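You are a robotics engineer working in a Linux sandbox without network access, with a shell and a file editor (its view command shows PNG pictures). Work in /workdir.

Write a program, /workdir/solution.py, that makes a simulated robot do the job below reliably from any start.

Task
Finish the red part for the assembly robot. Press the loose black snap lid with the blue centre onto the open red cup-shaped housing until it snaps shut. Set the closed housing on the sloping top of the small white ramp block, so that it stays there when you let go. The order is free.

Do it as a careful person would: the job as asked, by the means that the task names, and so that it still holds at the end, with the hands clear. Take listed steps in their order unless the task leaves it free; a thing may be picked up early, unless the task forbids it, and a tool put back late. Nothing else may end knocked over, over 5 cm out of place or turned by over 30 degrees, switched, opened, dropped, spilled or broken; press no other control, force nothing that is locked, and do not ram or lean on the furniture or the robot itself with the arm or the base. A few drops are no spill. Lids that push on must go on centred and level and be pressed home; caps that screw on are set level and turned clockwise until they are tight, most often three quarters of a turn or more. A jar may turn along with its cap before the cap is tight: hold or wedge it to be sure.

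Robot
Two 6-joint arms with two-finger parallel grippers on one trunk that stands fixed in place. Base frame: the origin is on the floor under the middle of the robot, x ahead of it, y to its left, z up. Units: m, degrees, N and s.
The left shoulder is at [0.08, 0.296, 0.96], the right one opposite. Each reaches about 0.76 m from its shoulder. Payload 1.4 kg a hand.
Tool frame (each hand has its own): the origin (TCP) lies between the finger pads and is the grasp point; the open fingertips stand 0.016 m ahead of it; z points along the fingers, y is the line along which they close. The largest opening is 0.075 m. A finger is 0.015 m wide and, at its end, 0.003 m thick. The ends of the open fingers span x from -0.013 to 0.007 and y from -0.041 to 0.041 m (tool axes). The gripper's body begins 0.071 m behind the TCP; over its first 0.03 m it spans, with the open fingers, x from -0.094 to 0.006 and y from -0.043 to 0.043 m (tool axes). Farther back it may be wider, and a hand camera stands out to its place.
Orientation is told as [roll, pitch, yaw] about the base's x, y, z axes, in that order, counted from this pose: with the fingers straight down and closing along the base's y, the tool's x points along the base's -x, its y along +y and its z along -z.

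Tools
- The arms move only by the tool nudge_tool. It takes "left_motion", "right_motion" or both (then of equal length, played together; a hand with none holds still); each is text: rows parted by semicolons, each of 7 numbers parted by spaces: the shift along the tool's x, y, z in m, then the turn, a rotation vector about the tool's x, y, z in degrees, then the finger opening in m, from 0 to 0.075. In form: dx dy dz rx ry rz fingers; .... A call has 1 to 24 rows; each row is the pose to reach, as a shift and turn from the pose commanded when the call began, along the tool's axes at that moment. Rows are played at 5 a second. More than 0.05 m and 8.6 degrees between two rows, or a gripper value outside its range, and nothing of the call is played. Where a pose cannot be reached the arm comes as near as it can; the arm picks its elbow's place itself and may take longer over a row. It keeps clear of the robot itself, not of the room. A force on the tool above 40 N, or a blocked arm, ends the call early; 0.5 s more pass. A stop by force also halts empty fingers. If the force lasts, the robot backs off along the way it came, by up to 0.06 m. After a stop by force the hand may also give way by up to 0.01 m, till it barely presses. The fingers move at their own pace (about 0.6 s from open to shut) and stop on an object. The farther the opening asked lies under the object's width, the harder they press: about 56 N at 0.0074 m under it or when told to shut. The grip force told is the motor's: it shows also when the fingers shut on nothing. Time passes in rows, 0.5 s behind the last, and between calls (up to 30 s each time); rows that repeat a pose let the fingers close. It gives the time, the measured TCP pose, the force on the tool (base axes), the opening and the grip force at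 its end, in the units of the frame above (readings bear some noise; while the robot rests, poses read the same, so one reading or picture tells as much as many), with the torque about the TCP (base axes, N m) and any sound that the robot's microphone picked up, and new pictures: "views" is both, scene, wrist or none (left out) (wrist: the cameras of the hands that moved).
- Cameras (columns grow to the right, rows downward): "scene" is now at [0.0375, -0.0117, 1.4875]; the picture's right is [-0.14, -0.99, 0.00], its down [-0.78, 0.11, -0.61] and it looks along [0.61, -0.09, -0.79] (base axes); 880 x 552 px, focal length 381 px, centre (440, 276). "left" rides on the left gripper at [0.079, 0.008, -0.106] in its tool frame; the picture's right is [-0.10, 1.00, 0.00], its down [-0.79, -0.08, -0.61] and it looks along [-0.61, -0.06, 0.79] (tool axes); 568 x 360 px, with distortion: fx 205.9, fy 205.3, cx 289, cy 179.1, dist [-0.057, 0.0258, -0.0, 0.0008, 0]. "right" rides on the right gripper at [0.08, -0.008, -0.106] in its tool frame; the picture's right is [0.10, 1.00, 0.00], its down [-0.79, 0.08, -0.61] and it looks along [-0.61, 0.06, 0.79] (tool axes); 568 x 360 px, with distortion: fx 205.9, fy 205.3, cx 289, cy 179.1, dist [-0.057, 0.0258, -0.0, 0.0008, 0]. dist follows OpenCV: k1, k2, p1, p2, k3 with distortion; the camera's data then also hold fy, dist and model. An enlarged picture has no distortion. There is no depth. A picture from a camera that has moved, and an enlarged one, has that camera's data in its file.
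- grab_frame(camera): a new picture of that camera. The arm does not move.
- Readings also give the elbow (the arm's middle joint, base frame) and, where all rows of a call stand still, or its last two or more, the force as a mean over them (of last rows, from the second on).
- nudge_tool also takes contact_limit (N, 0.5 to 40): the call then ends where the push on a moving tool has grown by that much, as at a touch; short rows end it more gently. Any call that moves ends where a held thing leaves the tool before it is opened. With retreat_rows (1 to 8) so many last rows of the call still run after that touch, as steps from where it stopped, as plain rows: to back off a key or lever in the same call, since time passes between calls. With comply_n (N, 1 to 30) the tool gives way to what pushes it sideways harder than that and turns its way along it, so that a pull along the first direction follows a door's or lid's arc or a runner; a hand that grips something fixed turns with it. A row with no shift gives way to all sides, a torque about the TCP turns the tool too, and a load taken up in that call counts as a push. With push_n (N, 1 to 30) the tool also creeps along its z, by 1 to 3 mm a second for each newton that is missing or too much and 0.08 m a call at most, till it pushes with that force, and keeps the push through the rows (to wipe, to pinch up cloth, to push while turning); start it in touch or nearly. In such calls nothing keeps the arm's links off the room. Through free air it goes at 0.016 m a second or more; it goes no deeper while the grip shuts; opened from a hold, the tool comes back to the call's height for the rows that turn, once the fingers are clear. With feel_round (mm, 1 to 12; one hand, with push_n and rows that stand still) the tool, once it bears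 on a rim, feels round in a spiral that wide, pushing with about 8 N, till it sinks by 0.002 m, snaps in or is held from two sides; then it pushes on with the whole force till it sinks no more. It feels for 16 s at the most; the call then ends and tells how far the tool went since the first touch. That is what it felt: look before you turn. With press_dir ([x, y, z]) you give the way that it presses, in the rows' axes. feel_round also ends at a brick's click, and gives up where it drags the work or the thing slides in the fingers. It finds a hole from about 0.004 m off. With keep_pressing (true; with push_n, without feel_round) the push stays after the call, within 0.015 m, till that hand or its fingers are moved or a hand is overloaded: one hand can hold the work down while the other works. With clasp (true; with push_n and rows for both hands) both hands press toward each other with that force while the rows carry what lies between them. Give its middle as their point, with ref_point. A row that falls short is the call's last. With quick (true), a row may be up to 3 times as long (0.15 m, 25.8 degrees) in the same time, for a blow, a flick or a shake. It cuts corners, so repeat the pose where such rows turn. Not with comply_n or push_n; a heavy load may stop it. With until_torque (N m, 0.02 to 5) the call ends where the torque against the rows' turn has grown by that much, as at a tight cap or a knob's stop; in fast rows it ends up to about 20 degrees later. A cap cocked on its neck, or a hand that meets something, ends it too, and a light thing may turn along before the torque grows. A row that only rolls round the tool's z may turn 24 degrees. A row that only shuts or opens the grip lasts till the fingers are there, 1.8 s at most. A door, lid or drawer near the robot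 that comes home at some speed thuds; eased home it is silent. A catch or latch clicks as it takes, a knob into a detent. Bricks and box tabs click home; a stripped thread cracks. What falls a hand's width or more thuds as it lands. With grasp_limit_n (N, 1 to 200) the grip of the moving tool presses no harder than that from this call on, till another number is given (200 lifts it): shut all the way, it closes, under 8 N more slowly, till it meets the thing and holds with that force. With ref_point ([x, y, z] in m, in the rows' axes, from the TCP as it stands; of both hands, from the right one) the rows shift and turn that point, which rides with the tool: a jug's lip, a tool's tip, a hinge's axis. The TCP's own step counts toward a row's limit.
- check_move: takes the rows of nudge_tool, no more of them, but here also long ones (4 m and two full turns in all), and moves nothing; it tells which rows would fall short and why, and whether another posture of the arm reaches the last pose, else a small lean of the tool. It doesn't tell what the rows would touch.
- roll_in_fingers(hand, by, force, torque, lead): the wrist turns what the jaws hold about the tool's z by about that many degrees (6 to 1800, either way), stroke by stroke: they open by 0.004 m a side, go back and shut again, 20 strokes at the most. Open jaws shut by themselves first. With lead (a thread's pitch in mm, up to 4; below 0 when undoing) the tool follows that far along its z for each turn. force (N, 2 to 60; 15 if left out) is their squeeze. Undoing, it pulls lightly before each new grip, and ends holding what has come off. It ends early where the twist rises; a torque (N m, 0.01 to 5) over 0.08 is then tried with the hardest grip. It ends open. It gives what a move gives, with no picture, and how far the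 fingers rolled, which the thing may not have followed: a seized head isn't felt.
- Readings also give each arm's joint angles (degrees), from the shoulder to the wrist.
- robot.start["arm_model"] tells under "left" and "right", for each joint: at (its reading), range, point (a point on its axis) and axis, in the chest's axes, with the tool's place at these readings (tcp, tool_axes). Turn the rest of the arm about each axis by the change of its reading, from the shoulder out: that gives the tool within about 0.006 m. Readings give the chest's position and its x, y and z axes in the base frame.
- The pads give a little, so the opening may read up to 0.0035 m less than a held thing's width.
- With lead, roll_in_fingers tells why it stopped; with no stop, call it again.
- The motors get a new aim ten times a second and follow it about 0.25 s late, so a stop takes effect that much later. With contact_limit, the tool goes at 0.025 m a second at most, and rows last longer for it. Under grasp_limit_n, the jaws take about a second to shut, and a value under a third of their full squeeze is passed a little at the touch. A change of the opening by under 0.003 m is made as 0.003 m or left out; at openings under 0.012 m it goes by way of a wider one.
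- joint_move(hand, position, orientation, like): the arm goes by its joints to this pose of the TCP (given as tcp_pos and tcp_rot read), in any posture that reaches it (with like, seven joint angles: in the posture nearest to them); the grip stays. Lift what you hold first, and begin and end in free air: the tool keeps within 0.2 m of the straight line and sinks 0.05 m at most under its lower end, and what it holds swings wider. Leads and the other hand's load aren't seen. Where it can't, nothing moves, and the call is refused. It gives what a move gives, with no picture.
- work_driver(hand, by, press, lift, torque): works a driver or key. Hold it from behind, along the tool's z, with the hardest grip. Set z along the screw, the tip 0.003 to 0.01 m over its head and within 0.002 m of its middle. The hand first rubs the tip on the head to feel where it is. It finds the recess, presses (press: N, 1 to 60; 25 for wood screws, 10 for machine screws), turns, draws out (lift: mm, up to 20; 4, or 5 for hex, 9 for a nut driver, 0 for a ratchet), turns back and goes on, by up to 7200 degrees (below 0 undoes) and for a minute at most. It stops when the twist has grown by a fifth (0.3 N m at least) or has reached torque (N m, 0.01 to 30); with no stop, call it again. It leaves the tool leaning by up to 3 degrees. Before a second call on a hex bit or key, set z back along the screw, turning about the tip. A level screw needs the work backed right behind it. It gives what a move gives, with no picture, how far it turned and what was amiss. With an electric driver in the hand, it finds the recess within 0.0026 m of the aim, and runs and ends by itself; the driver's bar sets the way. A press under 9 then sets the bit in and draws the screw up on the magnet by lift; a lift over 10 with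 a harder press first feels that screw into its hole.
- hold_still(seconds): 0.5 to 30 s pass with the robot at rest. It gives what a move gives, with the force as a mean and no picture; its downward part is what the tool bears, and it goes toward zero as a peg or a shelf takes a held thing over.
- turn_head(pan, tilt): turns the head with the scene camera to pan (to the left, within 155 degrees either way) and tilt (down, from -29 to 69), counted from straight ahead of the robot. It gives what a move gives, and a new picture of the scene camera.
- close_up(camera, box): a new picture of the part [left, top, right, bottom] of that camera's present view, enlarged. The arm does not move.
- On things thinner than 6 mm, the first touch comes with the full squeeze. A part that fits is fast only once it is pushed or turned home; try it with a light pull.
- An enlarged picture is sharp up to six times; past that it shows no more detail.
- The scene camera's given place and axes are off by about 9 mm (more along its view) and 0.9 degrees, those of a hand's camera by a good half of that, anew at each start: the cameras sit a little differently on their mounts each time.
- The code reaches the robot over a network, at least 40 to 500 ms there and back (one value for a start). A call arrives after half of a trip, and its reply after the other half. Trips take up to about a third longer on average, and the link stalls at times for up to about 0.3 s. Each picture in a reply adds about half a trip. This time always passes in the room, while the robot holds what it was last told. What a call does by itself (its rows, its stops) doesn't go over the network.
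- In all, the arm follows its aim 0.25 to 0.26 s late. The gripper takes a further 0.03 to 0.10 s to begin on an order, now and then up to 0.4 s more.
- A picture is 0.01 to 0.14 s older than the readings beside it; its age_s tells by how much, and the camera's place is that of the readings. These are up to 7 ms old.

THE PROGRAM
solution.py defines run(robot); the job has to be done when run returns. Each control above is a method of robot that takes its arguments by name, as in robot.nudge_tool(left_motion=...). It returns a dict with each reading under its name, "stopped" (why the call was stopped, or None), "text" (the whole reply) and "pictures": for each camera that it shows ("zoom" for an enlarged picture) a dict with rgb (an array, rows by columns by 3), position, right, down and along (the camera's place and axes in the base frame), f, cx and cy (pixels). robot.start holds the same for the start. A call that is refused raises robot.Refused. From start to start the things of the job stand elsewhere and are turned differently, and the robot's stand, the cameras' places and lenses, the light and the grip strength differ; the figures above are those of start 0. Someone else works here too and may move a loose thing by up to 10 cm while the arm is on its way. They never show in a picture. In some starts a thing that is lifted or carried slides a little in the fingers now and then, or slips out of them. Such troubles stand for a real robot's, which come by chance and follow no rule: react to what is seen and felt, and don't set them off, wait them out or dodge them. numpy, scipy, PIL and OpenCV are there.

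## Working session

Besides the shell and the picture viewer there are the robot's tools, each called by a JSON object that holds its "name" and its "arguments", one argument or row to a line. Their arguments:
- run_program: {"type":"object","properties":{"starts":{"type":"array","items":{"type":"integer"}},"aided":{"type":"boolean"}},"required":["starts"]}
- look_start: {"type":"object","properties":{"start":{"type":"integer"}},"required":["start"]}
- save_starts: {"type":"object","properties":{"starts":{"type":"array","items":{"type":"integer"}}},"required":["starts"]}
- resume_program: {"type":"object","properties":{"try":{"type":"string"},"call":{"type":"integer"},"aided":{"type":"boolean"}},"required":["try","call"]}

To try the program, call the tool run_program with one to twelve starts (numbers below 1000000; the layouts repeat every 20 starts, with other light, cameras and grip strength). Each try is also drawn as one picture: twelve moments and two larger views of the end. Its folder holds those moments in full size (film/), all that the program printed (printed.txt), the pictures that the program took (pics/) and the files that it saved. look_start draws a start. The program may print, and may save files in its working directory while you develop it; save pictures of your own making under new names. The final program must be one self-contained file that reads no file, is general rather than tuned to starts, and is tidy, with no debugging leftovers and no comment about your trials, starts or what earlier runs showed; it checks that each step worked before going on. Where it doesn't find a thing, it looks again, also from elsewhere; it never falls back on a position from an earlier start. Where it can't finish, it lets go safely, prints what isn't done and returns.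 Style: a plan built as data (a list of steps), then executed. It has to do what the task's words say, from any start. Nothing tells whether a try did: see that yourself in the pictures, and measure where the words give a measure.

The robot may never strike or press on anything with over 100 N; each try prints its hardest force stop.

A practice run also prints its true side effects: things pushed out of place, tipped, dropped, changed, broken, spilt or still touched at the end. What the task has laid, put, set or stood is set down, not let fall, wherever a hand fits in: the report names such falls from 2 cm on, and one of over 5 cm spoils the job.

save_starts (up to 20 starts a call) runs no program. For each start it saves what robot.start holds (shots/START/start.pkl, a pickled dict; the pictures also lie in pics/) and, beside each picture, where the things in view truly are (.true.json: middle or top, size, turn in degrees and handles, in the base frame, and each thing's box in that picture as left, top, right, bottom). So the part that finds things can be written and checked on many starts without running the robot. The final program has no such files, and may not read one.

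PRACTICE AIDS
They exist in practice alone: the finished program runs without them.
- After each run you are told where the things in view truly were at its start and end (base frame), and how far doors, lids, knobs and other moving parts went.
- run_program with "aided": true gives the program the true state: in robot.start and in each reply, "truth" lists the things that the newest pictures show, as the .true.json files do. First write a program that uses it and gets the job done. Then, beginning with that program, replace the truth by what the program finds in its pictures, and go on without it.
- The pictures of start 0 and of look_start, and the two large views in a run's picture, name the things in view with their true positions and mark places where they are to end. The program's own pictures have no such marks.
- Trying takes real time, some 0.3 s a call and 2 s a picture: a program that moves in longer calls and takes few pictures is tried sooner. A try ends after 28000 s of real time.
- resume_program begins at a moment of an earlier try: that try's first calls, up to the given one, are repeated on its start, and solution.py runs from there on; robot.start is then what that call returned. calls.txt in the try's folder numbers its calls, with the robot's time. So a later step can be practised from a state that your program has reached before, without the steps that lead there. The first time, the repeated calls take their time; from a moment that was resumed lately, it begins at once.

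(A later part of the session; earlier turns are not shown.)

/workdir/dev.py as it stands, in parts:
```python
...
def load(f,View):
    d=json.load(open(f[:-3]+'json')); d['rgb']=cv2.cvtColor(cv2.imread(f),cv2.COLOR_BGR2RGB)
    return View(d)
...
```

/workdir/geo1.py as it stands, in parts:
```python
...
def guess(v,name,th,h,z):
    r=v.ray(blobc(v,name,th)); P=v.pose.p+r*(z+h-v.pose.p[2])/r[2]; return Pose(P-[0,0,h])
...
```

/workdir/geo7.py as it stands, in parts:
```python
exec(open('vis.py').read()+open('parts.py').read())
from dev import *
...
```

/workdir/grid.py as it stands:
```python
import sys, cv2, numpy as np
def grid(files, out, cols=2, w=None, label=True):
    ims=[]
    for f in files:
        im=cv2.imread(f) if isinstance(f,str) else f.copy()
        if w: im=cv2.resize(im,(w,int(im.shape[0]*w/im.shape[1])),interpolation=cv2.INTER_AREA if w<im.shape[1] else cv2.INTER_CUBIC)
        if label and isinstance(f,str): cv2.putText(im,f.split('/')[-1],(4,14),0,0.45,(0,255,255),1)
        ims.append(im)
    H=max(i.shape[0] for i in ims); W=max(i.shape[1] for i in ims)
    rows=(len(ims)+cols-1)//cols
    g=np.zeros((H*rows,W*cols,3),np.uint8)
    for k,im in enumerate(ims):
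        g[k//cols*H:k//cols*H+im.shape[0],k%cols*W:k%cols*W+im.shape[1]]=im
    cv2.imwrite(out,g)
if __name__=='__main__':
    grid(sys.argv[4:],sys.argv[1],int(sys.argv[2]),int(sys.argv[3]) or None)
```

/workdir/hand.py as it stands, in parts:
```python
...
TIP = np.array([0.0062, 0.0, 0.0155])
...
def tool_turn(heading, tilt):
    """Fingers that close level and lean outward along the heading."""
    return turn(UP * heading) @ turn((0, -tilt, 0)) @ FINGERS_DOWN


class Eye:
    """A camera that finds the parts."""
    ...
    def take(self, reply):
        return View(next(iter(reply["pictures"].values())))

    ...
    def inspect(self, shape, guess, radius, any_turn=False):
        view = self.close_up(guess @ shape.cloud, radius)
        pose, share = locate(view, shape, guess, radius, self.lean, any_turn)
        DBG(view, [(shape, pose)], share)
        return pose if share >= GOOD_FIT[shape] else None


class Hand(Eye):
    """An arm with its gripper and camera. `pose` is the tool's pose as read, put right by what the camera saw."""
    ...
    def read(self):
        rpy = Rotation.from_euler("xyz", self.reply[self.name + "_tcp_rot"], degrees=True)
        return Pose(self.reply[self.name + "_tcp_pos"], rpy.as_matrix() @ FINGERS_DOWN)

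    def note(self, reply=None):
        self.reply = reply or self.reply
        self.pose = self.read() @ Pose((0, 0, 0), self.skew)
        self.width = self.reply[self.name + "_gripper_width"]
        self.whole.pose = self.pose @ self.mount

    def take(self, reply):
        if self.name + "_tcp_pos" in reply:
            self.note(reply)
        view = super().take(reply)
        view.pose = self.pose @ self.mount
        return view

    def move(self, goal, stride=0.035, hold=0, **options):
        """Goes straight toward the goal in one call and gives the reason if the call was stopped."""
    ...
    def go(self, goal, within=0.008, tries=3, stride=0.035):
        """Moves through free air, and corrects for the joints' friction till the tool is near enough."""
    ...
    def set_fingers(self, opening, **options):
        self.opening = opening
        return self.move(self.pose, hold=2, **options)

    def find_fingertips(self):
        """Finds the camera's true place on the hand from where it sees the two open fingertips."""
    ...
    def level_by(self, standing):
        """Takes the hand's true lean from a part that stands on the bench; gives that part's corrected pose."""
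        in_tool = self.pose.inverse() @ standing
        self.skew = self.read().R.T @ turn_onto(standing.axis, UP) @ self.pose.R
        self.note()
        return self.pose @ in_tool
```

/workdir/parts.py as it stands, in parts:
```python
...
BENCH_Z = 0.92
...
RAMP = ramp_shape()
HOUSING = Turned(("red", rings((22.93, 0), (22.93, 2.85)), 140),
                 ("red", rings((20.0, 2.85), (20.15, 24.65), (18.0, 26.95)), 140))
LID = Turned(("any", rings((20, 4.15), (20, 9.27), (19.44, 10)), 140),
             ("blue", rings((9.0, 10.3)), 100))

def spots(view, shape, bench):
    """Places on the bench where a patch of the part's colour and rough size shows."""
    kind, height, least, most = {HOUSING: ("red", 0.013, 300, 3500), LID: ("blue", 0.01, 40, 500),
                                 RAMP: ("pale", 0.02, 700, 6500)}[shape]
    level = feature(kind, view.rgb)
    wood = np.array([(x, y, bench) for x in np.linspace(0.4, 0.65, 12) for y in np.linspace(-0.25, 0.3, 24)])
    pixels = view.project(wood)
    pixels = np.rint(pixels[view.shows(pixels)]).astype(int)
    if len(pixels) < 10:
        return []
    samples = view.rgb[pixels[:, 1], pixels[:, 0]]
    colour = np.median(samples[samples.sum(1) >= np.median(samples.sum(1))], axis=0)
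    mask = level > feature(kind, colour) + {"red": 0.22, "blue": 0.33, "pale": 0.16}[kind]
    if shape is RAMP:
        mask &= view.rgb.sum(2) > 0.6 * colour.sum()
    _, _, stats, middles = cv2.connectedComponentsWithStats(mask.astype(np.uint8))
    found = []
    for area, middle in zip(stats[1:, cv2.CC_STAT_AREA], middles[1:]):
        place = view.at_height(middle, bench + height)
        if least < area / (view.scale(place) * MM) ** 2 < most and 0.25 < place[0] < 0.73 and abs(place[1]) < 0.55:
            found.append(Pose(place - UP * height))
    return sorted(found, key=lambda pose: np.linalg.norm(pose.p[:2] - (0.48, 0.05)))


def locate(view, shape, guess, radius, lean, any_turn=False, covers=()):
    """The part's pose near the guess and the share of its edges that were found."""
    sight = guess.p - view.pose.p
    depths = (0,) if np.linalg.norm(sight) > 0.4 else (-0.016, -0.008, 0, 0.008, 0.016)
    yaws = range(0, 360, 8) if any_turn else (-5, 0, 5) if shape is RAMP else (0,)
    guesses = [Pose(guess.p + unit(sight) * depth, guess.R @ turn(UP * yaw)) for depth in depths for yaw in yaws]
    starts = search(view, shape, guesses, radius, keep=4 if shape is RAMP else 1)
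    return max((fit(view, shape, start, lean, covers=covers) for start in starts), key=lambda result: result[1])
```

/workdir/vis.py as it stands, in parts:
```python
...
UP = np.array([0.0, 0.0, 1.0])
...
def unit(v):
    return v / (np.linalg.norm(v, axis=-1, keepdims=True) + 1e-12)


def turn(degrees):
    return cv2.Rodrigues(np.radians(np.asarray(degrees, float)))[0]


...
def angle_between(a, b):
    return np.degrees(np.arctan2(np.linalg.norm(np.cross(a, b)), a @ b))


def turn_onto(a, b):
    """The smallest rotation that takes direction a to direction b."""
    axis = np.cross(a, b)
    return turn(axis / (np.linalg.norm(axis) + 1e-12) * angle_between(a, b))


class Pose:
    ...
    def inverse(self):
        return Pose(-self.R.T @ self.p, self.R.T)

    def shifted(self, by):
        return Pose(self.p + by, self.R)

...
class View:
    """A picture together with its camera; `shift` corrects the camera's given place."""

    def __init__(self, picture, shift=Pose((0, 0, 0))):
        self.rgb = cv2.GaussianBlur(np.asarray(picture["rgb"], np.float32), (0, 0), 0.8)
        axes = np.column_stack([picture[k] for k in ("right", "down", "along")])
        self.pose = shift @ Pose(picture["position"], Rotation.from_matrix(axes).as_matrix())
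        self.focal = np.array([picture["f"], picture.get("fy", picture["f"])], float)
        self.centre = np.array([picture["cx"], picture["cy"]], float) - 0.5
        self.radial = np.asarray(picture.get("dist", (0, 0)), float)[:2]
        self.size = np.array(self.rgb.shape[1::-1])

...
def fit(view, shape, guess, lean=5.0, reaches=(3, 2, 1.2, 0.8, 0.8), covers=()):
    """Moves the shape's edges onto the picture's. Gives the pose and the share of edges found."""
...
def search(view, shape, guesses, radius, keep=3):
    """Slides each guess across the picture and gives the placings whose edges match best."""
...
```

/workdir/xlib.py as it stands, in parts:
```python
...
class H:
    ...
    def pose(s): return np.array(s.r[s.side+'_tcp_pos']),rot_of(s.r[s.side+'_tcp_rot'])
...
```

View /workdir/view/a.png

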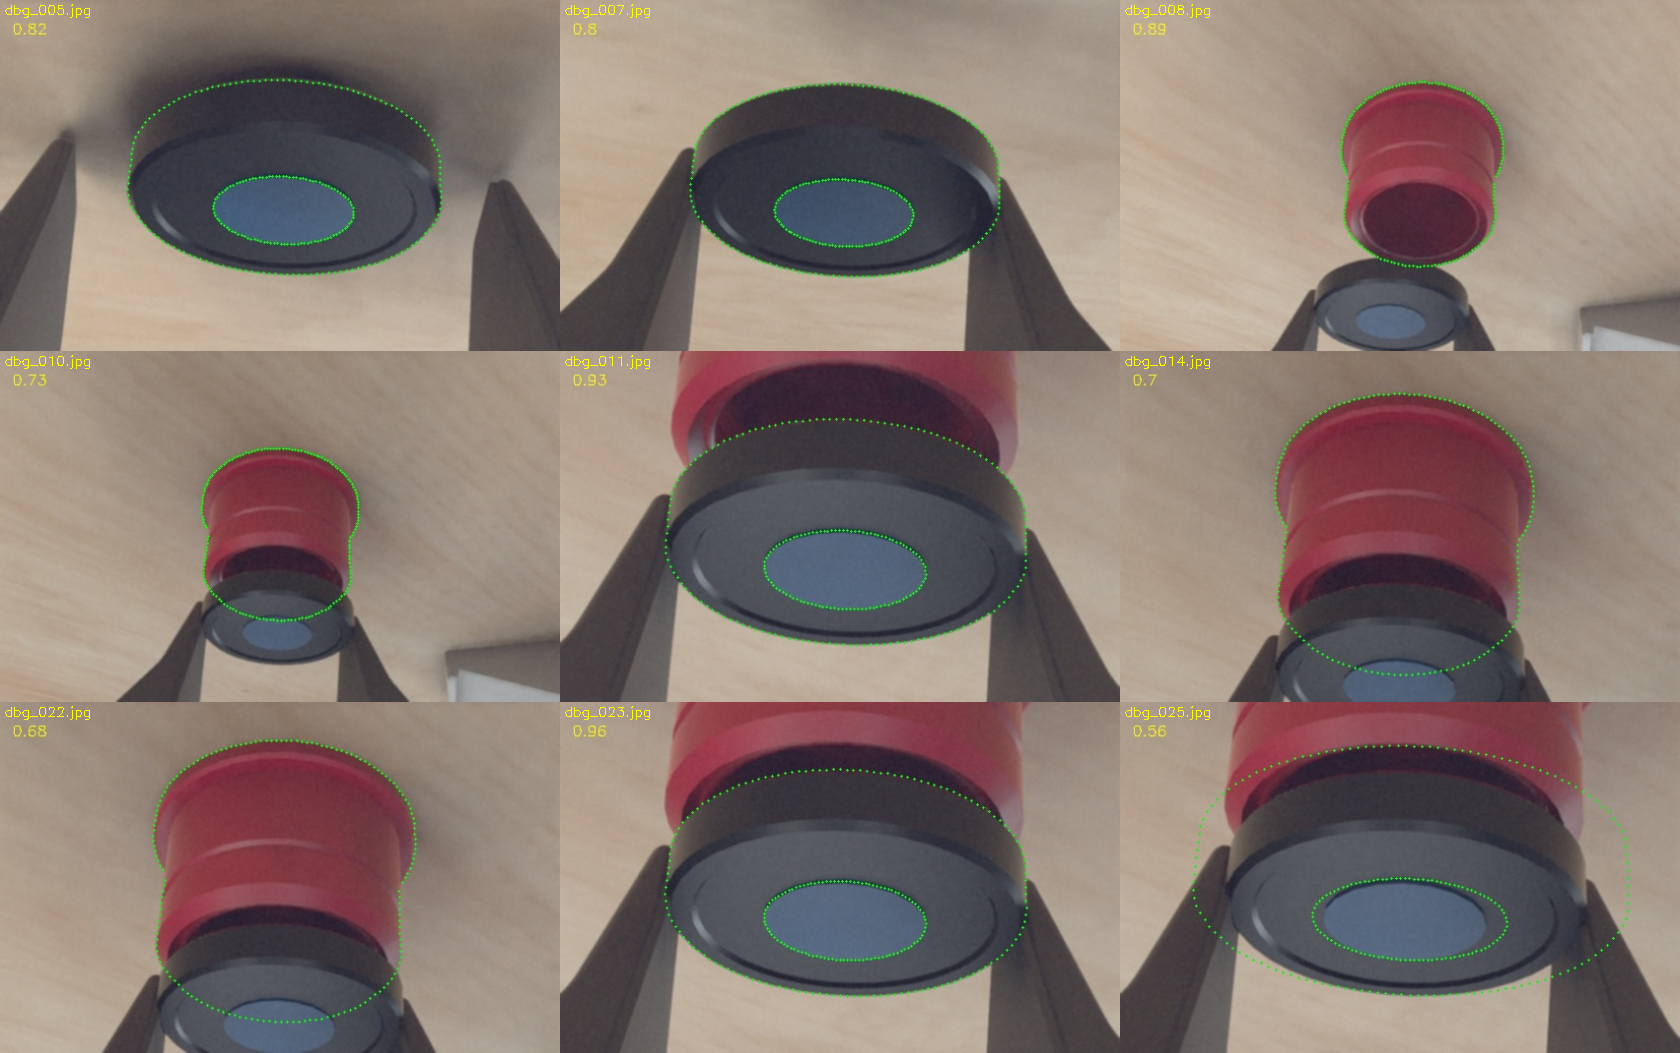

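```bash
cd /workdir && python3 -c "
import json
d=json.load(open('shots/4/pics/000_scene.true.json'))
print(json.dumps(d)[:1500])
"; cat runs/008_start4/calls.txt | cut -c1-150 | head -40; ls runs/008_start4/pics | head -8
```

```text
{"time_s": 0.0, "things": [{"name": "flanged housing", "centre": [0.476, -0.007, 0.932], "size": [0.046, 0.046, 0.025], "yaw": -179.0, "tilt": 0, "foot_top_z": [0.92, 0.945], "box": [514, 362, 540, 390]}, {"name": "steep ramp block", "centre": [0.489, 0.139, 0.938], "size": [0.062, 0.052, 0.036], "yaw": -36.0, "tilt": 0, "foot_top_z": [0.92, 0.956], "box": [432, 336, 473, 372]}, {"name": "card box", "centre": [0.645, 0.338, 0.95], "size": [0.12, 0.1, 0.06], "yaw": 21.0, "tilt": 0, "foot_top_z": [0.92, 0.98], "box": [364, 251, 411, 305]}, {"name": "snap lid", "centre": [0.5, -0.174, 0.925], "size": [0.04, 0.04, 0.01], "yaw": 0.0, "tilt": 0, "foot_top_z": [0.92, 0.93], "box": [610, 379, 635, 400]}]}
1 1.3 s turn_head
2 1.4 s close_up
3 1.7 s close_up
4 3.9 s nudge_tool
5 3.9 s close_up
6 5.8 s nudge_tool
7 5.8 s close_up
8 6.0 s close_up
9 6.9 s nudge_tool
10 7.8 s nudge_tool
11 7.8 s close_up
12 8.9 s nudge_tool
13 9.0 s close_up
14 10.6 s nudge_tool
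15 10.6 s close_up
16 11.7 s nudge_tool
17 12.5 s nudge_tool
18 13.2 s nudge_tool
19 13.3 s close_up
20 15.1 s nudge_tool
21 15.8 s nudge_tool
22 15.9 s close_up
23 16.1 s close_up
24 17.3 s nudge_tool
25 18.0 s nudge_tool
26 18.8 s nudge_tool
27 19.6 s nudge_tool
28 20.3 s nudge_tool
29 20.4 s close_up
30 20.6 s close_up
31 21.7 s nudge_tool
32 22.5 s nudge_tool
33 23.2 s nudge_tool
34 24.0 s nudge_tool
35 24.8 s nudge_tool
36 24.8 s close_up
37 25.1 s close_up
38 26.1 s nudge_tool
39 26.1 s close_up
40 26.3 s close_up
000_left.json
000_left.png
000_right.json
000_right.png
000_scene.json
000_scene.png
001_scene.json
001_scene.png
```

```bash
cd /workdir && python3 - <<'E'
s=open('parts.py').read()
old=s[s.index('def locate('):]
new='''def locate(view, shape, guess, radius, lean, any_turn=False, covers=()):
    """The part's pose near the guess and the share of its edges that were found."""
    fits = [] if any_turn else [fit(view, shape, guess, lean, covers=covers)]
    if fits and fits[0][1] >= SURE_FIT[shape]:
        return fits[0]
    sight = guess.p - view.pose.p
    depths = (0,) if np.linalg.norm(sight) > 0.4 else (-0.016, -0.008, 0, 0.008, 0.016)
    yaws = range(0, 360, 8) if any_turn else (-5, 0, 5) if shape is RAMP else (0,)
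    guesses = [Pose(guess.p + unit(sight) * depth, guess.R @ turn(UP * yaw)) for depth in depths for yaw in yaws]
    starts = search(view, shape, guesses, radius, keep=4 if shape is RAMP else 2)
    fits += [fit(view, shape, start, lean, covers=covers) for start in starts]
    return max(fits, key=lambda result: result[1])
'''
s=s.replace(old,new).replace('\n\ndef spots(','SURE_FIT = {HOUSING: 0.85, LID: 0.8, RAMP: 0.8}\n\n\ndef spots(')
open('parts.py','w').write(s)
s=open('vis.py').read()
s=s.replace('''    """A picture together with its camera; `shift` corrects the camera's given place."""

    def __init__(self, picture, shift=Pose((0, 0, 0))):''','''    """A picture together with its camera."""

    def __init__(self, picture):''').replace("self.pose = shift @ Pose(picture","self.pose = Pose(picture")
open('vis.py','w').write(s)
E
cat > exp.py <<'E'
def TRUTH(h):
    t=h.robot.grab_frame(camera='scene').get('truth') or []
    if isinstance(t,dict): t=t.get('things',t)
    d={x['name']:x for x in t}
    print('TRUTH',{k:(d[k]['centre'],d[k]['tilt']) for k in ('snap lid','flanged housing') if k in d})
def run(robot):
    rng=np.random.default_rng()
    eye=Eye(robot); eye.whole=eye.take(robot.turn_head(pan=0,tilt=50))
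    lid=eye.inspect(LID,spots(eye.whole,LID,BENCH_Z)[0],.02); hs=eye.inspect(HOUSING,spots(eye.whole,HOUSING,BENCH_Z)[0],.02)
    h=Hand(robot,'right')
    head=lambda p: np.degrees(np.arctan2(p[1]+.3,p[0]-.06))
    tilt=28
    h.go(Pose([.38,-.3,1.03],tool_turn(0,tilt)))
    R=tool_turn(head(lid.p),tilt)
    at=lambda p,z: Pose(p+UP*z-R@TIP,R)
    h.go(at(lid.p,.055))
    h.find_fingertips()
    lid=h.level_by(h.inspect(LID,lid,.03))
    h.opening=.056
    h.go(at(lid.p,.02),within=.002)
    lid=h.level_by(h.inspect(LID,lid,.01))
    h.go(at(lid.p,.004),within=.001,tries=5,stride=.01)
    h.set_fingers(0)
    lid=h.inspect(LID,lid,.01); print('tip vs lid',(h.pose@TIP-lid.p)*1000)
    held=h.pose.inverse()@lid
    h.go(h.pose.shifted(UP*.035))
    h.go(Pose(hs.p+UP*.04-tool_turn(head(hs.p),tilt)@held.p,tool_turn(head(hs.p),tilt)))
    a=rng.uniform(0,2*np.pi); off=np.array([np.cos(a),np.sin(a),0])*rng.uniform(0,.003); print('OFFSET',off*1000)
    for z in (.036,.030):
        hs=h.level_by(h.inspect(HOUSING,hs,.025))
        lid=h.inspect(LID,h.pose@held,.006); held=h.pose.inverse()@lid; print('held',held.p,held.axis,'lid-housing',(lid.p-hs.p)*1000)
        R=turn_onto(lid.axis,UP)@h.pose.R
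        h.go(Pose(hs.p+off+UP*z-R@held.p,R),within=.001,tries=3,stride=.01)
    def look():
        nonlocal hs,held,lid
        hs=h.inspect(HOUSING,hs,.006)
        lid=h.inspect(LID,h.pose@held,.006); held=h.pose.inverse()@lid; print('LOOK lid-housing',(lid.p-hs.p)*1000,angle_between(lid.axis,hs.axis))
    look(); TRUTH(h)
    h.move(h.pose,hold=3,push_n=20,feel_round=4,press_dir=list(h.read().R.T@(h.read().R@h.skew@h.pose.R.T@-UP)))
    print(h.reply['text'])
    look(); TRUTH(h)
    h.set_fingers(.056)
    look(); TRUTH(h)
    h.go(h.pose.shifted(UP*.02))
    hs=h.inspect(HOUSING,hs,.006); lid=h.inspect(LID,lid,.006);print('lid-housing',(lid.p-hs.p)*1000,angle_between(lid.axis,hs.axis))
    TRUTH(h)
E
cat vis.py parts.py hand.py dbg.py exp.py > solution.py
```

```text
(no output)
```

{"name": "run_program", "arguments": {
  "starts": [4,24,44],
  "aided": true
}}

```text
start 4: the program crashed; ended at 40 s after 34 calls; force stops 0; side effects: none; picture: runs/009_start4/film.png
truly, at the start (base frame, m): flanged housing middle [0.476, -0.007, 0.932], turned -179.0 degrees; steep ramp block middle [0.489, 0.139, 0.938], turned -36.0 degrees; card box middle [0.645, 0.338, 0.95], turned 21.0 degrees; snap lid middle [0.5, -0.174, 0.925], turned 0.0 degrees
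truly, at the end (base frame, m): flanged housing middle [0.487, -0.002, 0.932], turned 179.0 degrees; steep ramp block middle [0.489, 0.139, 0.938], turned -36.0 degrees; snap lid middle [0.485, -0.003, 0.95], turned 18.0 degrees; card box middle [0.645, 0.338, 0.95], turned 21.0 degrees; workpiece middle [0.665, -0.344, 0.936], turned 120.0 degrees; blue kit tray middle [0.665, -0.369, 0.926], turned 0.0 degrees; workpiece middle [0.715, -0.344, 0.936], turned -160.0 degrees
truly, parts that move: bench scale tare button slides from 0 (shut) to 2 (open) mm: -0 at the start, -0 to -0 on the way, -0 at the end; feed belt key slides from 0 (shut) to 3 (open) mm: -0 at the start, -0 to -0 on the way, -0 at the end; place key slides from 0 (shut) to 3 (open) mm: -0 at the start, -0 to -0 on the way, -0 at the end
 {'push_n': 20, 'feel_round': 4, 'press_dir': [np.float64(0.41628079226040093), np.float64(-0.0031738263108175803), np.float64(0.9092305696695425)]} {'the right tool went since the first touch': [0.0003, -0.0004, 0.0021]}
t: 37.4
left_tcp_pos: [0.306, 0.2979, 1.0331]
left_tcp_rot: [-0.3, -0.2, -0.5]
left_wrist_force: [0.3, 1.0, 0.4]
left_mean force: [-0.07, -0.11, 0.0]
left_ft_torque: [-0.01, -0.04, 0.03]
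left_gripper_width: 0.075
left_grip_force: 0.1
left_joint angles: [0.3, 4.8, 0.0, 87.4, 87.6, 89.6, -0.2]
left_elbow: [0.1021, 0.3002, 1.2231]
right_tcp_pos: [0.4833, -0.0103, 0.9593]
right_tcp_rot: [1.2, -37.8, 32.7]
right_wrist_force: [-0.3, 0.0, 8.7]
right_mean force: [2.16, 1.46, 9.19]
right_ft_torque: [0.04, 0.0, 0.07]
right_gripper_width: 0.0384
right_grip_force: 54.0
right_joint angles: [34.2, 29.1, 0.0, 77.9, 35.2, 89.7, 1.2]
right_elbow: [0.183, -0.216, 1.1909]
right joints allow a turn about the tool's z of: [120.0, -120.0]
the right tool went since the first touch: [0.0003, -0.0004, 0.0021]
chest position: [-0.0002, -0.0, 0.9601]
chest axes: [[1.0, 0.0, 0.0001], [0.0, 1.0, 0.0], [-0.0001, 0.0, 1.0]]
head pan, tilt: [0.1, 50.0]
   pic 12  [ 0.4937 -0.004   0.9125] lean [-0.9  0.1] 0.66
   pic 13  [ 0.4894 -0.0057  0.9402] lean [ 6.2 -7.6] 0.66
LOOK lid-housing [-4.3051 -1.72   27.6566] 10.486343883228995
TRUTH {'snap lid': ([0.482, -0.004, 0.953], 11), 'flanged housing': ([0.487, -0.002, 0.933], 0)}
   r t39.8 at [ 0.47   -0.0199  0.9336] miss [-13.3  -9.6 -25.7] 5.9 F [2.3, 2.5, 6.3] w 0.0563 0.1  
   pic 14  [ 0.4937 -0.0029  0.9138] lean [-0.4  0.1] 0.53
   pic 15  [ 0.4802 -0.0132  0.9158] lean [-1.7  1.1] 0.48
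Traceback (most recent call last):
  File "solution.py", line 574, in run
    look(); TRUTH(h)
    ~~~~^^
  File "solution.py", line 568, in look
    lid=h.inspect(LID,h.pose@held,.006); held=h.pose.inverse()@lid; print('LOOK lid-housing',(lid.p-hs.p)*1000,angle_between(lid.axis,hs.axis))
                                              ~~~~~~~~~~~~~~~~^~~~
  File "solution.py", line 41, in __matmul__
    return np.asarray(other) @ self.R.T + self.p
           ~~~~~~~~~~~~~~~~~~^~~~~~~~~~
ValueError: matmul: Input operand 0 does not have enough dimensions (has 0, gufunc core with signature (n?,k),(k,m?)->(n?,m?) requires 1)

start 24: the program crashed; ended at 49 s after 38 calls; force stops 0; side effects: none; picture: runs/009_start24/film.png
truly, at the start (base frame, m): flanged housing middle [0.476, -0.007, 0.932], turned -179.0 degrees; steep ramp block middle [0.489, 0.139, 0.938], turned -36.0 degrees; card box middle [0.645, 0.338, 0.95], turned 21.0 degrees; bench scale tare button middle [0.594, -0.624, 0.939], slid to -0.0 (shut 0.0, open 0.002); snap lid middle [0.5, -0.174, 0.925], turned 0.0 degrees
truly, at the end (base frame, m): flanged housing middle [0.482, -0.002, 0.932], turned -179.0 degrees; steep ramp block middle [0.489, 0.139, 0.938], turned -36.0 degrees; snap lid middle [0.479, -0.004, 0.95], turned 46.0 degrees; card box middle [0.645, 0.338, 0.95], turned 21.0 degrees; workpiece middle [0.665, -0.344, 0.936], turned 120.0 degrees; blue kit tray middle [0.665, -0.369, 0.926], turned 0.0 degrees; workpiece middle [0.715, -0.344, 0.936], turned -160.0 degrees
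truly, parts that move: bench scale tare button slides from 0 (shut) to 2 (open) mm: -0 at the start, -0 to -0 on the way, -0 at the end; feed belt key slides from 0 (shut) to 3 (open) mm: -0 at the start, -0 to -0 on the way, -0 at the end; place key slides from 0 (shut) to 3 (open) mm: -0 at the start, -0 to -0 on the way, -0 at the end
8 {'push_n': 20, 'feel_round': 4, 'press_dir': [np.float64(0.4241994227453911), np.float64(0.011063334773892895), np.float64(0.9055012161041872)]} {'the right tool went since the first touch': [-0.0001, -0.0001, 0.0004]}
t: 45.3
left_tcp_pos: [0.3058, 0.2998, 1.0333]
left_tcp_rot: [0.4, -0.2, -0.5]
left_wrist_force: [-0.2, 1.2, 0.1]
left_mean force: [-0.1, -0.07, -0.04]
left_ft_torque: [0.0, -0.01, -0.01]
left_gripper_width: 0.075
left_grip_force: 0.1
left_joint angles: [0.3, 4.8, 0.0, 87.4, 87.6, 90.4, -0.2]
left_elbow: [0.1018, 0.3, 1.2231]
right_tcp_pos: [0.4843, -0.0073, 0.9578]
right_tcp_rot: [-0.5, -39.2, 36.4]
right_wrist_force: [1.4, 2.5, 9.7]
right_mean force: [2.7, 1.86, 9.1]
right_ft_torque: [0.0, 0.01, -0.06]
right_gripper_width: 0.0384
right_grip_force: 53.8
right_joint angles: [34.5, 28.5, 0.0, 79.9, 32.4, 89.3, -1.5]
right_elbow: [0.1802, -0.217, 1.1919]
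right joints allow a turn about the tool's z of: [120.0, -120.0]
the right tool went since the first touch: [-0.0001, -0.0001, 0.0004]
chest position: [-0.0002, 0.0001, 0.96]
chest axes: [[1.0, 0.0, 0.0001], [0.0, 1.0, 0.0], [-0.0001, 0.0, 1.0]]
head pan, tilt: [0.0, 50.0]
   pic 12  [ 0.4888 -0.0046  0.9116] lean [-1.1  0.2] 0.67
   pic 13  [ 0.4895 -0.0032  0.9385] lean [ 7.3 -9.9] 0.7
LOOK lid-housing [ 0.6863  1.4304 26.9001] 13.119599878253817
TRUTH {'snap lid': ([0.483, -0.001, 0.951], 12), 'flanged housing': ([0.482, -0.002, 0.933], 0)}
   r t48.2 at [ 0.4658 -0.0197  0.9328] miss [-18.5 -12.4 -25. ] 6.2 F [-2.5, -2.4, 3.6] w 0.0564 0.1  
   pic 14  [ 0.4888 -0.0014  0.9132] lean [-0.4 -0. ] 0.53
   pic 15  [ 0.4764 -0.0133  0.9147] lean [-2.4  1. ] 0.42
Traceback (most recent call last):
  File "solution.py", line 574, in run
    look(); TRUTH(h)
    ~~~~^^
  File "solution.py", line 568, in look
    lid=h.inspect(LID,h.pose@held,.006); held=h.pose.inverse()@lid; print('LOOK lid-housing',(lid.p-hs.p)*1000,angle_between(lid.axis,hs.axis))
                                              ~~~~~~~~~~~~~~~~^~~~
  File "solution.py", line 41, in __matmul__
    return np.asarray(other) @ self.R.T + self.p
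           ~~~~~~~~~~~~~~~~~~^~~~~~~~~~
ValueError: matmul: Input operand 0 does not have enough dimensions (has 0, gufunc core with signature (n?,k),(k,m?)->(n?,m?) requires 1)

start 44: the program crashed; ended at 44 s after 34 calls; force stops 0; side effects: none; picture: runs/009_start44/film.png
truly, at the start (base frame, m): flanged housing middle [0.476, -0.007, 0.932], turned -179.0 degrees; steep ramp block middle [0.489, 0.139, 0.938], turned -36.0 degrees; card box middle [0.645, 0.338, 0.95], turned 21.0 degrees; bench scale tare button middle [0.594, -0.624, 0.939], slid to -0.0 (shut 0.0, open 0.002); snap lid middle [0.5, -0.174, 0.925], turned 0.0 degrees
truly, at the end (base frame, m): flanged housing middle [0.487, -0.003, 0.932], turned -169.0 degrees; steep ramp block middle [0.489, 0.139, 0.938], turned -36.0 degrees; snap lid middle [0.482, -0.004, 0.95], turned 18.0 degrees; card box middle [0.645, 0.338, 0.95], turned 21.0 degrees; workpiece middle [0.665, -0.344, 0.936], turned 120.0 degrees; blue kit tray middle [0.665, -0.369, 0.926], turned 0.0 degrees; workpiece middle [0.715, -0.344, 0.936], turned -160.0 degrees
truly, parts that move: bench scale tare button slides from 0 (shut) to 2 (open) mm: -0 at the start, -0 to -0 on the way, -0 at the end; feed belt key slides from 0 (shut) to 3 (open) mm: -0 at the start, -0 to -0 on the way, -0 at the end; place key slides from 0 (shut) to 3 (open) mm: -0 at the start, -0 to -0 on the way, -0 at the end
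5 {'push_n': 20, 'feel_round': 4, 'press_dir': [np.float64(0.4383711467890778), np.float64(0.003137376709708929), np.float64(0.8987885705382617)]} {'the right tool went since the first touch': [0.0009, 0.0002, 0.0021]}
t: 40.8
left_tcp_pos: [0.3059, 0.3026, 1.033]
left_tcp_rot: [0.4, -0.1, 0.0]
left_wrist_force: [-0.1, 0.1, 0.7]
left_mean force: [-0.02, 0.12, -0.09]
left_ft_torque: [-0.01, -0.02, 0.0]
left_gripper_width: 0.075
left_grip_force: 0.1
left_joint angles: [-0.3, 4.8, 0.0, 87.4, 87.6, 90.4, -0.2]
left_elbow: [0.1021, 0.2999, 1.223]
right_tcp_pos: [0.4818, -0.0104, 0.959]
right_tcp_rot: [-1.1, -38.9, 37.7]
right_wrist_force: [0.6, 0.2, 8.7]
right_mean force: [1.93, 1.33, 9.27]
right_ft_torque: [-0.07, 0.03, 0.06]
right_gripper_width: 0.0384
right_grip_force: 53.5
right_joint angles: [34.4, 27.8, 0.0, 80.4, 32.8, 89.0, -2.6]
right_elbow: [0.178, -0.219, 1.1929]
right joints allow a turn about the tool's z of: [120.0, -120.0]
the right tool went since the first touch: [0.0009, 0.0002, 0.0021]
chest position: [-0.0001, 0.0002, 0.9599]
chest axes: [[1.0, 0.0, 0.0001], [0.0, 1.0, 0.0], [-0.0001, 0.0, 1.0]]
head pan, tilt: [0.0, 50.0]
   pic 12  [ 0.4934 -0.0044  0.9122] lean [-0.7 -0. ] 0.67
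   pic 13  [ 0.4866 -0.0069  0.9408] lean [ 6.5 -9.8] 0.84
LOOK lid-housing [-6.7968 -2.4507 28.621 ] 12.159679967895002
TRUTH {'snap lid': ([0.48, -0.005, 0.953], 12), 'flanged housing': ([0.487, -0.003, 0.933], 1)}
   r t43.7 at [ 0.4634 -0.0223  0.9331] miss [-18.4 -11.9 -25.9] 6.3 F [-3.0, -2.8, 4.6] w 0.0563 0.0  
   pic 14  [ 0.4918 -0.0025  0.9137] lean [-0.5  0.3] 0.62
   pic 15  [ 0.4797 -0.0133  0.9149] lean [-2.   0.9] 0.41
Traceback (most recent call last):
  File "solution.py", line 574, in run
    look(); TRUTH(h)
    ~~~~^^
  File "solution.py", line 568, in look
    lid=h.inspect(LID,h.pose@held,.006); held=h.pose.inverse()@lid; print('LOOK lid-housing',(lid.p-hs.p)*1000,angle_between(lid.axis,hs.axis))
                                              ~~~~~~~~~~~~~~~~^~~~
  File "solution.py", line 41, in __matmul__
    return np.asarray(other) @ self.R.T + self.p
           ~~~~~~~~~~~~~~~~~~^~~~~~~~~~
ValueError: matmul: Input operand 0 does not have enough dimensions (has 0, gufunc core with signature (n?,k),(k,m?)->(n?,m?) requires 1)
```

```bash
cd /workdir && for s in 4 24 44; do echo == $s; grep -E "OFFSET|LOOK|TRUTH|push_n" runs/009_start$s/printed.txt | cut -c1-200; done; python3 grid.py view/a.png 3 560 runs/009_start{4,24,44}/dbg_010.jpg runs/009_start{4,24,44}/dbg_013.jpg runs/009_start{4,24,44}/dbg_014.jpg
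```

```text
== 4
OFFSET [-0.3858 -1.5746  0.    ]
LOOK lid-housing [-0.5329 -1.6378 30.4399] 0.07451484959102175
TRUTH {'snap lid': ([0.476, -0.008, 0.954], 2), 'flanged housing': ([0.476, -0.007, 0.932], 0)}
   r t37.4 at [ 0.4833 -0.0103  0.9593] miss [ 4.1  0.6 -5.7] 13.3 F [-0.3, 0.0, 8.7] w 0.0384 54.0 {'push_n': 20, 'feel_round': 4, 'press_dir': [np.float64(0.41628079226040093), np.float64(-0.0031738
LOOK lid-housing [-4.3051 -1.72   27.6566] 10.486343883228995
TRUTH {'snap lid': ([0.482, -0.004, 0.953], 11), 'flanged housing': ([0.487, -0.002, 0.933], 0)}
    look(); TRUTH(h)
    lid=h.inspect(LID,h.pose@held,.006); held=h.pose.inverse()@lid; print('LOOK lid-housing',(lid.p-hs.p)*1000,angle_between(lid.axis,hs.axis))
== 24
OFFSET [-1.0522  0.9382  0.    ]
LOOK lid-housing [ 0.2413  0.8936 32.9594] 1.1275538913440402
TRUTH {'snap lid': ([0.478, -0.005, 0.957], 2), 'flanged housing': ([0.476, -0.007, 0.932], 0)}
   r t45.3 at [ 0.4843 -0.0073  0.9578] miss [  3.1   1.5 -10. ] 14.1 F [1.4, 2.5, 9.7] w 0.0384 53.8 {'push_n': 20, 'feel_round': 4, 'press_dir': [np.float64(0.4241994227453911), np.float64(0.0110633
LOOK lid-housing [ 0.6863  1.4304 26.9001] 13.119599878253817
TRUTH {'snap lid': ([0.483, -0.001, 0.951], 12), 'flanged housing': ([0.482, -0.002, 0.933], 0)}
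    look(); TRUTH(h)
    lid=h.inspect(LID,h.pose@held,.006); held=h.pose.inverse()@lid; print('LOOK lid-housing',(lid.p-hs.p)*1000,angle_between(lid.axis,hs.axis))
== 44
OFFSET [-0.3292 -0.577   0.    ]
LOOK lid-housing [-12.3858 -11.7598  35.288 ] 0.6686639447538908
TRUTH {'snap lid': ([0.478, -0.006, 0.95], 0), 'flanged housing': ([0.476, -0.007, 0.932], 0)}
   r t40.8 at [ 0.4818 -0.0104  0.959 ] miss [-0.3  0.1 -2. ] 12.9 F [0.6, 0.2, 8.7] w 0.0384 53.5 {'push_n': 20, 'feel_round': 4, 'press_dir': [np.float64(0.4383711467890778), np.float64(0.0031373767
LOOK lid-housing [-6.7968 -2.4507 28.621 ] 12.159679967895002
TRUTH {'snap lid': ([0.48, -0.005, 0.953], 12), 'flanged housing': ([0.487, -0.003, 0.933], 1)}
    look(); TRUTH(h)
    lid=h.inspect(LID,h.pose@held,.006); held=h.pose.inverse()@lid; print('LOOK lid-housing',(lid.p-hs.p)*1000,angle_between(lid.axis,hs.axis))
```

View /workdir/view/a.png

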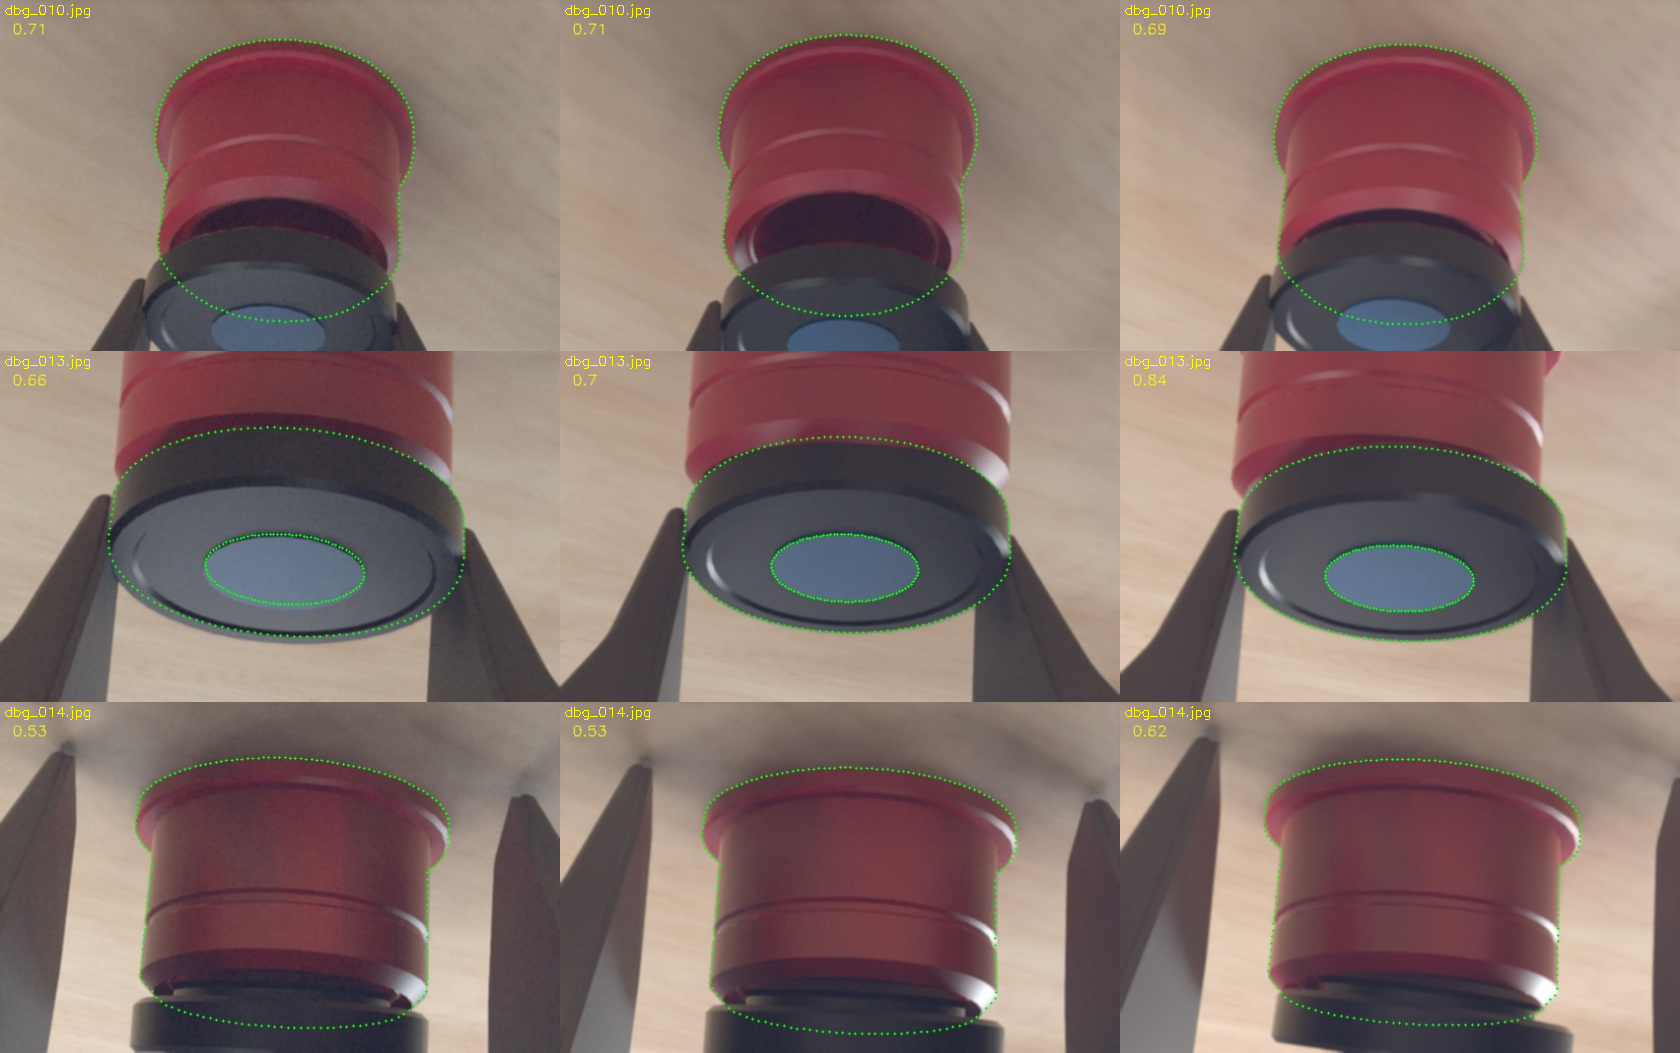

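```bash
cd /workdir
cat > exp.py <<'E'
import pickle
def run(robot):
    rng=np.random.default_rng(1)
    eye=Eye(robot); eye.whole=eye.take(robot.turn_head(pan=0,tilt=50))
    hs=eye.inspect(HOUSING,spots(eye.whole,HOUSING,BENCH_Z)[0],.02)
    h=Hand(robot,'right')
    log=[]; cmd=[h.read()]
    orig=robot.nudge_tool
    class W:
        def __getattr__(s,k): return getattr(robot,k)
        def nudge_tool(s,**kw):
            r=orig(**kw); row=[float(v) for v in kw['right_motion'].split(';')[-1].split()]
            cmd[0]=cmd[0]@Pose(row[:3],turn(row[3:6]))
            log.append(dict(cmd=(cmd[0].p,cmd[0].R),**{k:v for k,v in r.items() if k.startswith('right') or k in('t','stopped')}))
            return r
    h.robot=W()
    head=lambda p: np.degrees(np.arctan2(p[1]+.3,p[0]-.06))
    tilt=28
    h.go(Pose([.38,-.3,1.03],tool_turn(0,tilt)))
    R=tool_turn(head(hs.p),tilt)
    at=lambda p,z: Pose(p+UP*z-R@TIP,R)
    h.go(at(hs.p,.08))
    h.find_fingertips()
    hs=h.level_by(h.inspect(HOUSING,hs,.03))
    h.go(at(hs.p,.045))
    def step(d,r=(0,0,0),tag=''):
        nonlocal hs
        Rr=h.read().R
        row=' '.join(f'{v:.5f}' for v in (*(Rr.T@d),*(Rr.T@np.array(r,float)),h.opening))
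        h.note(h.robot.nudge_tool(right_motion=';'.join([row]*3)))
        log[-1]['tag']=tag
    def see():
        nonlocal hs
        n=h.inspect(HOUSING,hs,.006)
        if n is not None:
            hs=n; t=h.pose.inverse()@hs; log[-1]['seen']=(t.p,t.R); log[-1]['skew']=h.skew
    for ax in (2,0,1):
        for sgn,n in ((1,6),(-1,12),(1,6)):
            for k in range(n):
                step(np.eye(3)[ax]*sgn*(.002 if ax==2 else .0015),tag=f'ax{ax}'); see()
    for k in range(40):
        step(np.clip(at(hs.p,.05).p-h.pose.p,-.003,.003)*.5+rng.normal(0,.003,3),rng.normal(0,.7,3),'rand')
    h.go(at(hs.p,.06))
    h.set_fingers(0)
    there=hs.p+[0,-.07,0]
    h.go(at(there,.06));h.go(at(there,.006))
    for sgn in (-1,1):
        for k in range(10):
            step(UP*sgn*.004,tag='press')
    pickle.dump(dict(log=log,model=robot.start['arm_model']),open('log.pkl','wb'))
E
cat vis.py parts.py hand.py dbg.py exp.py > solution.py
```

```text
(no output)
```

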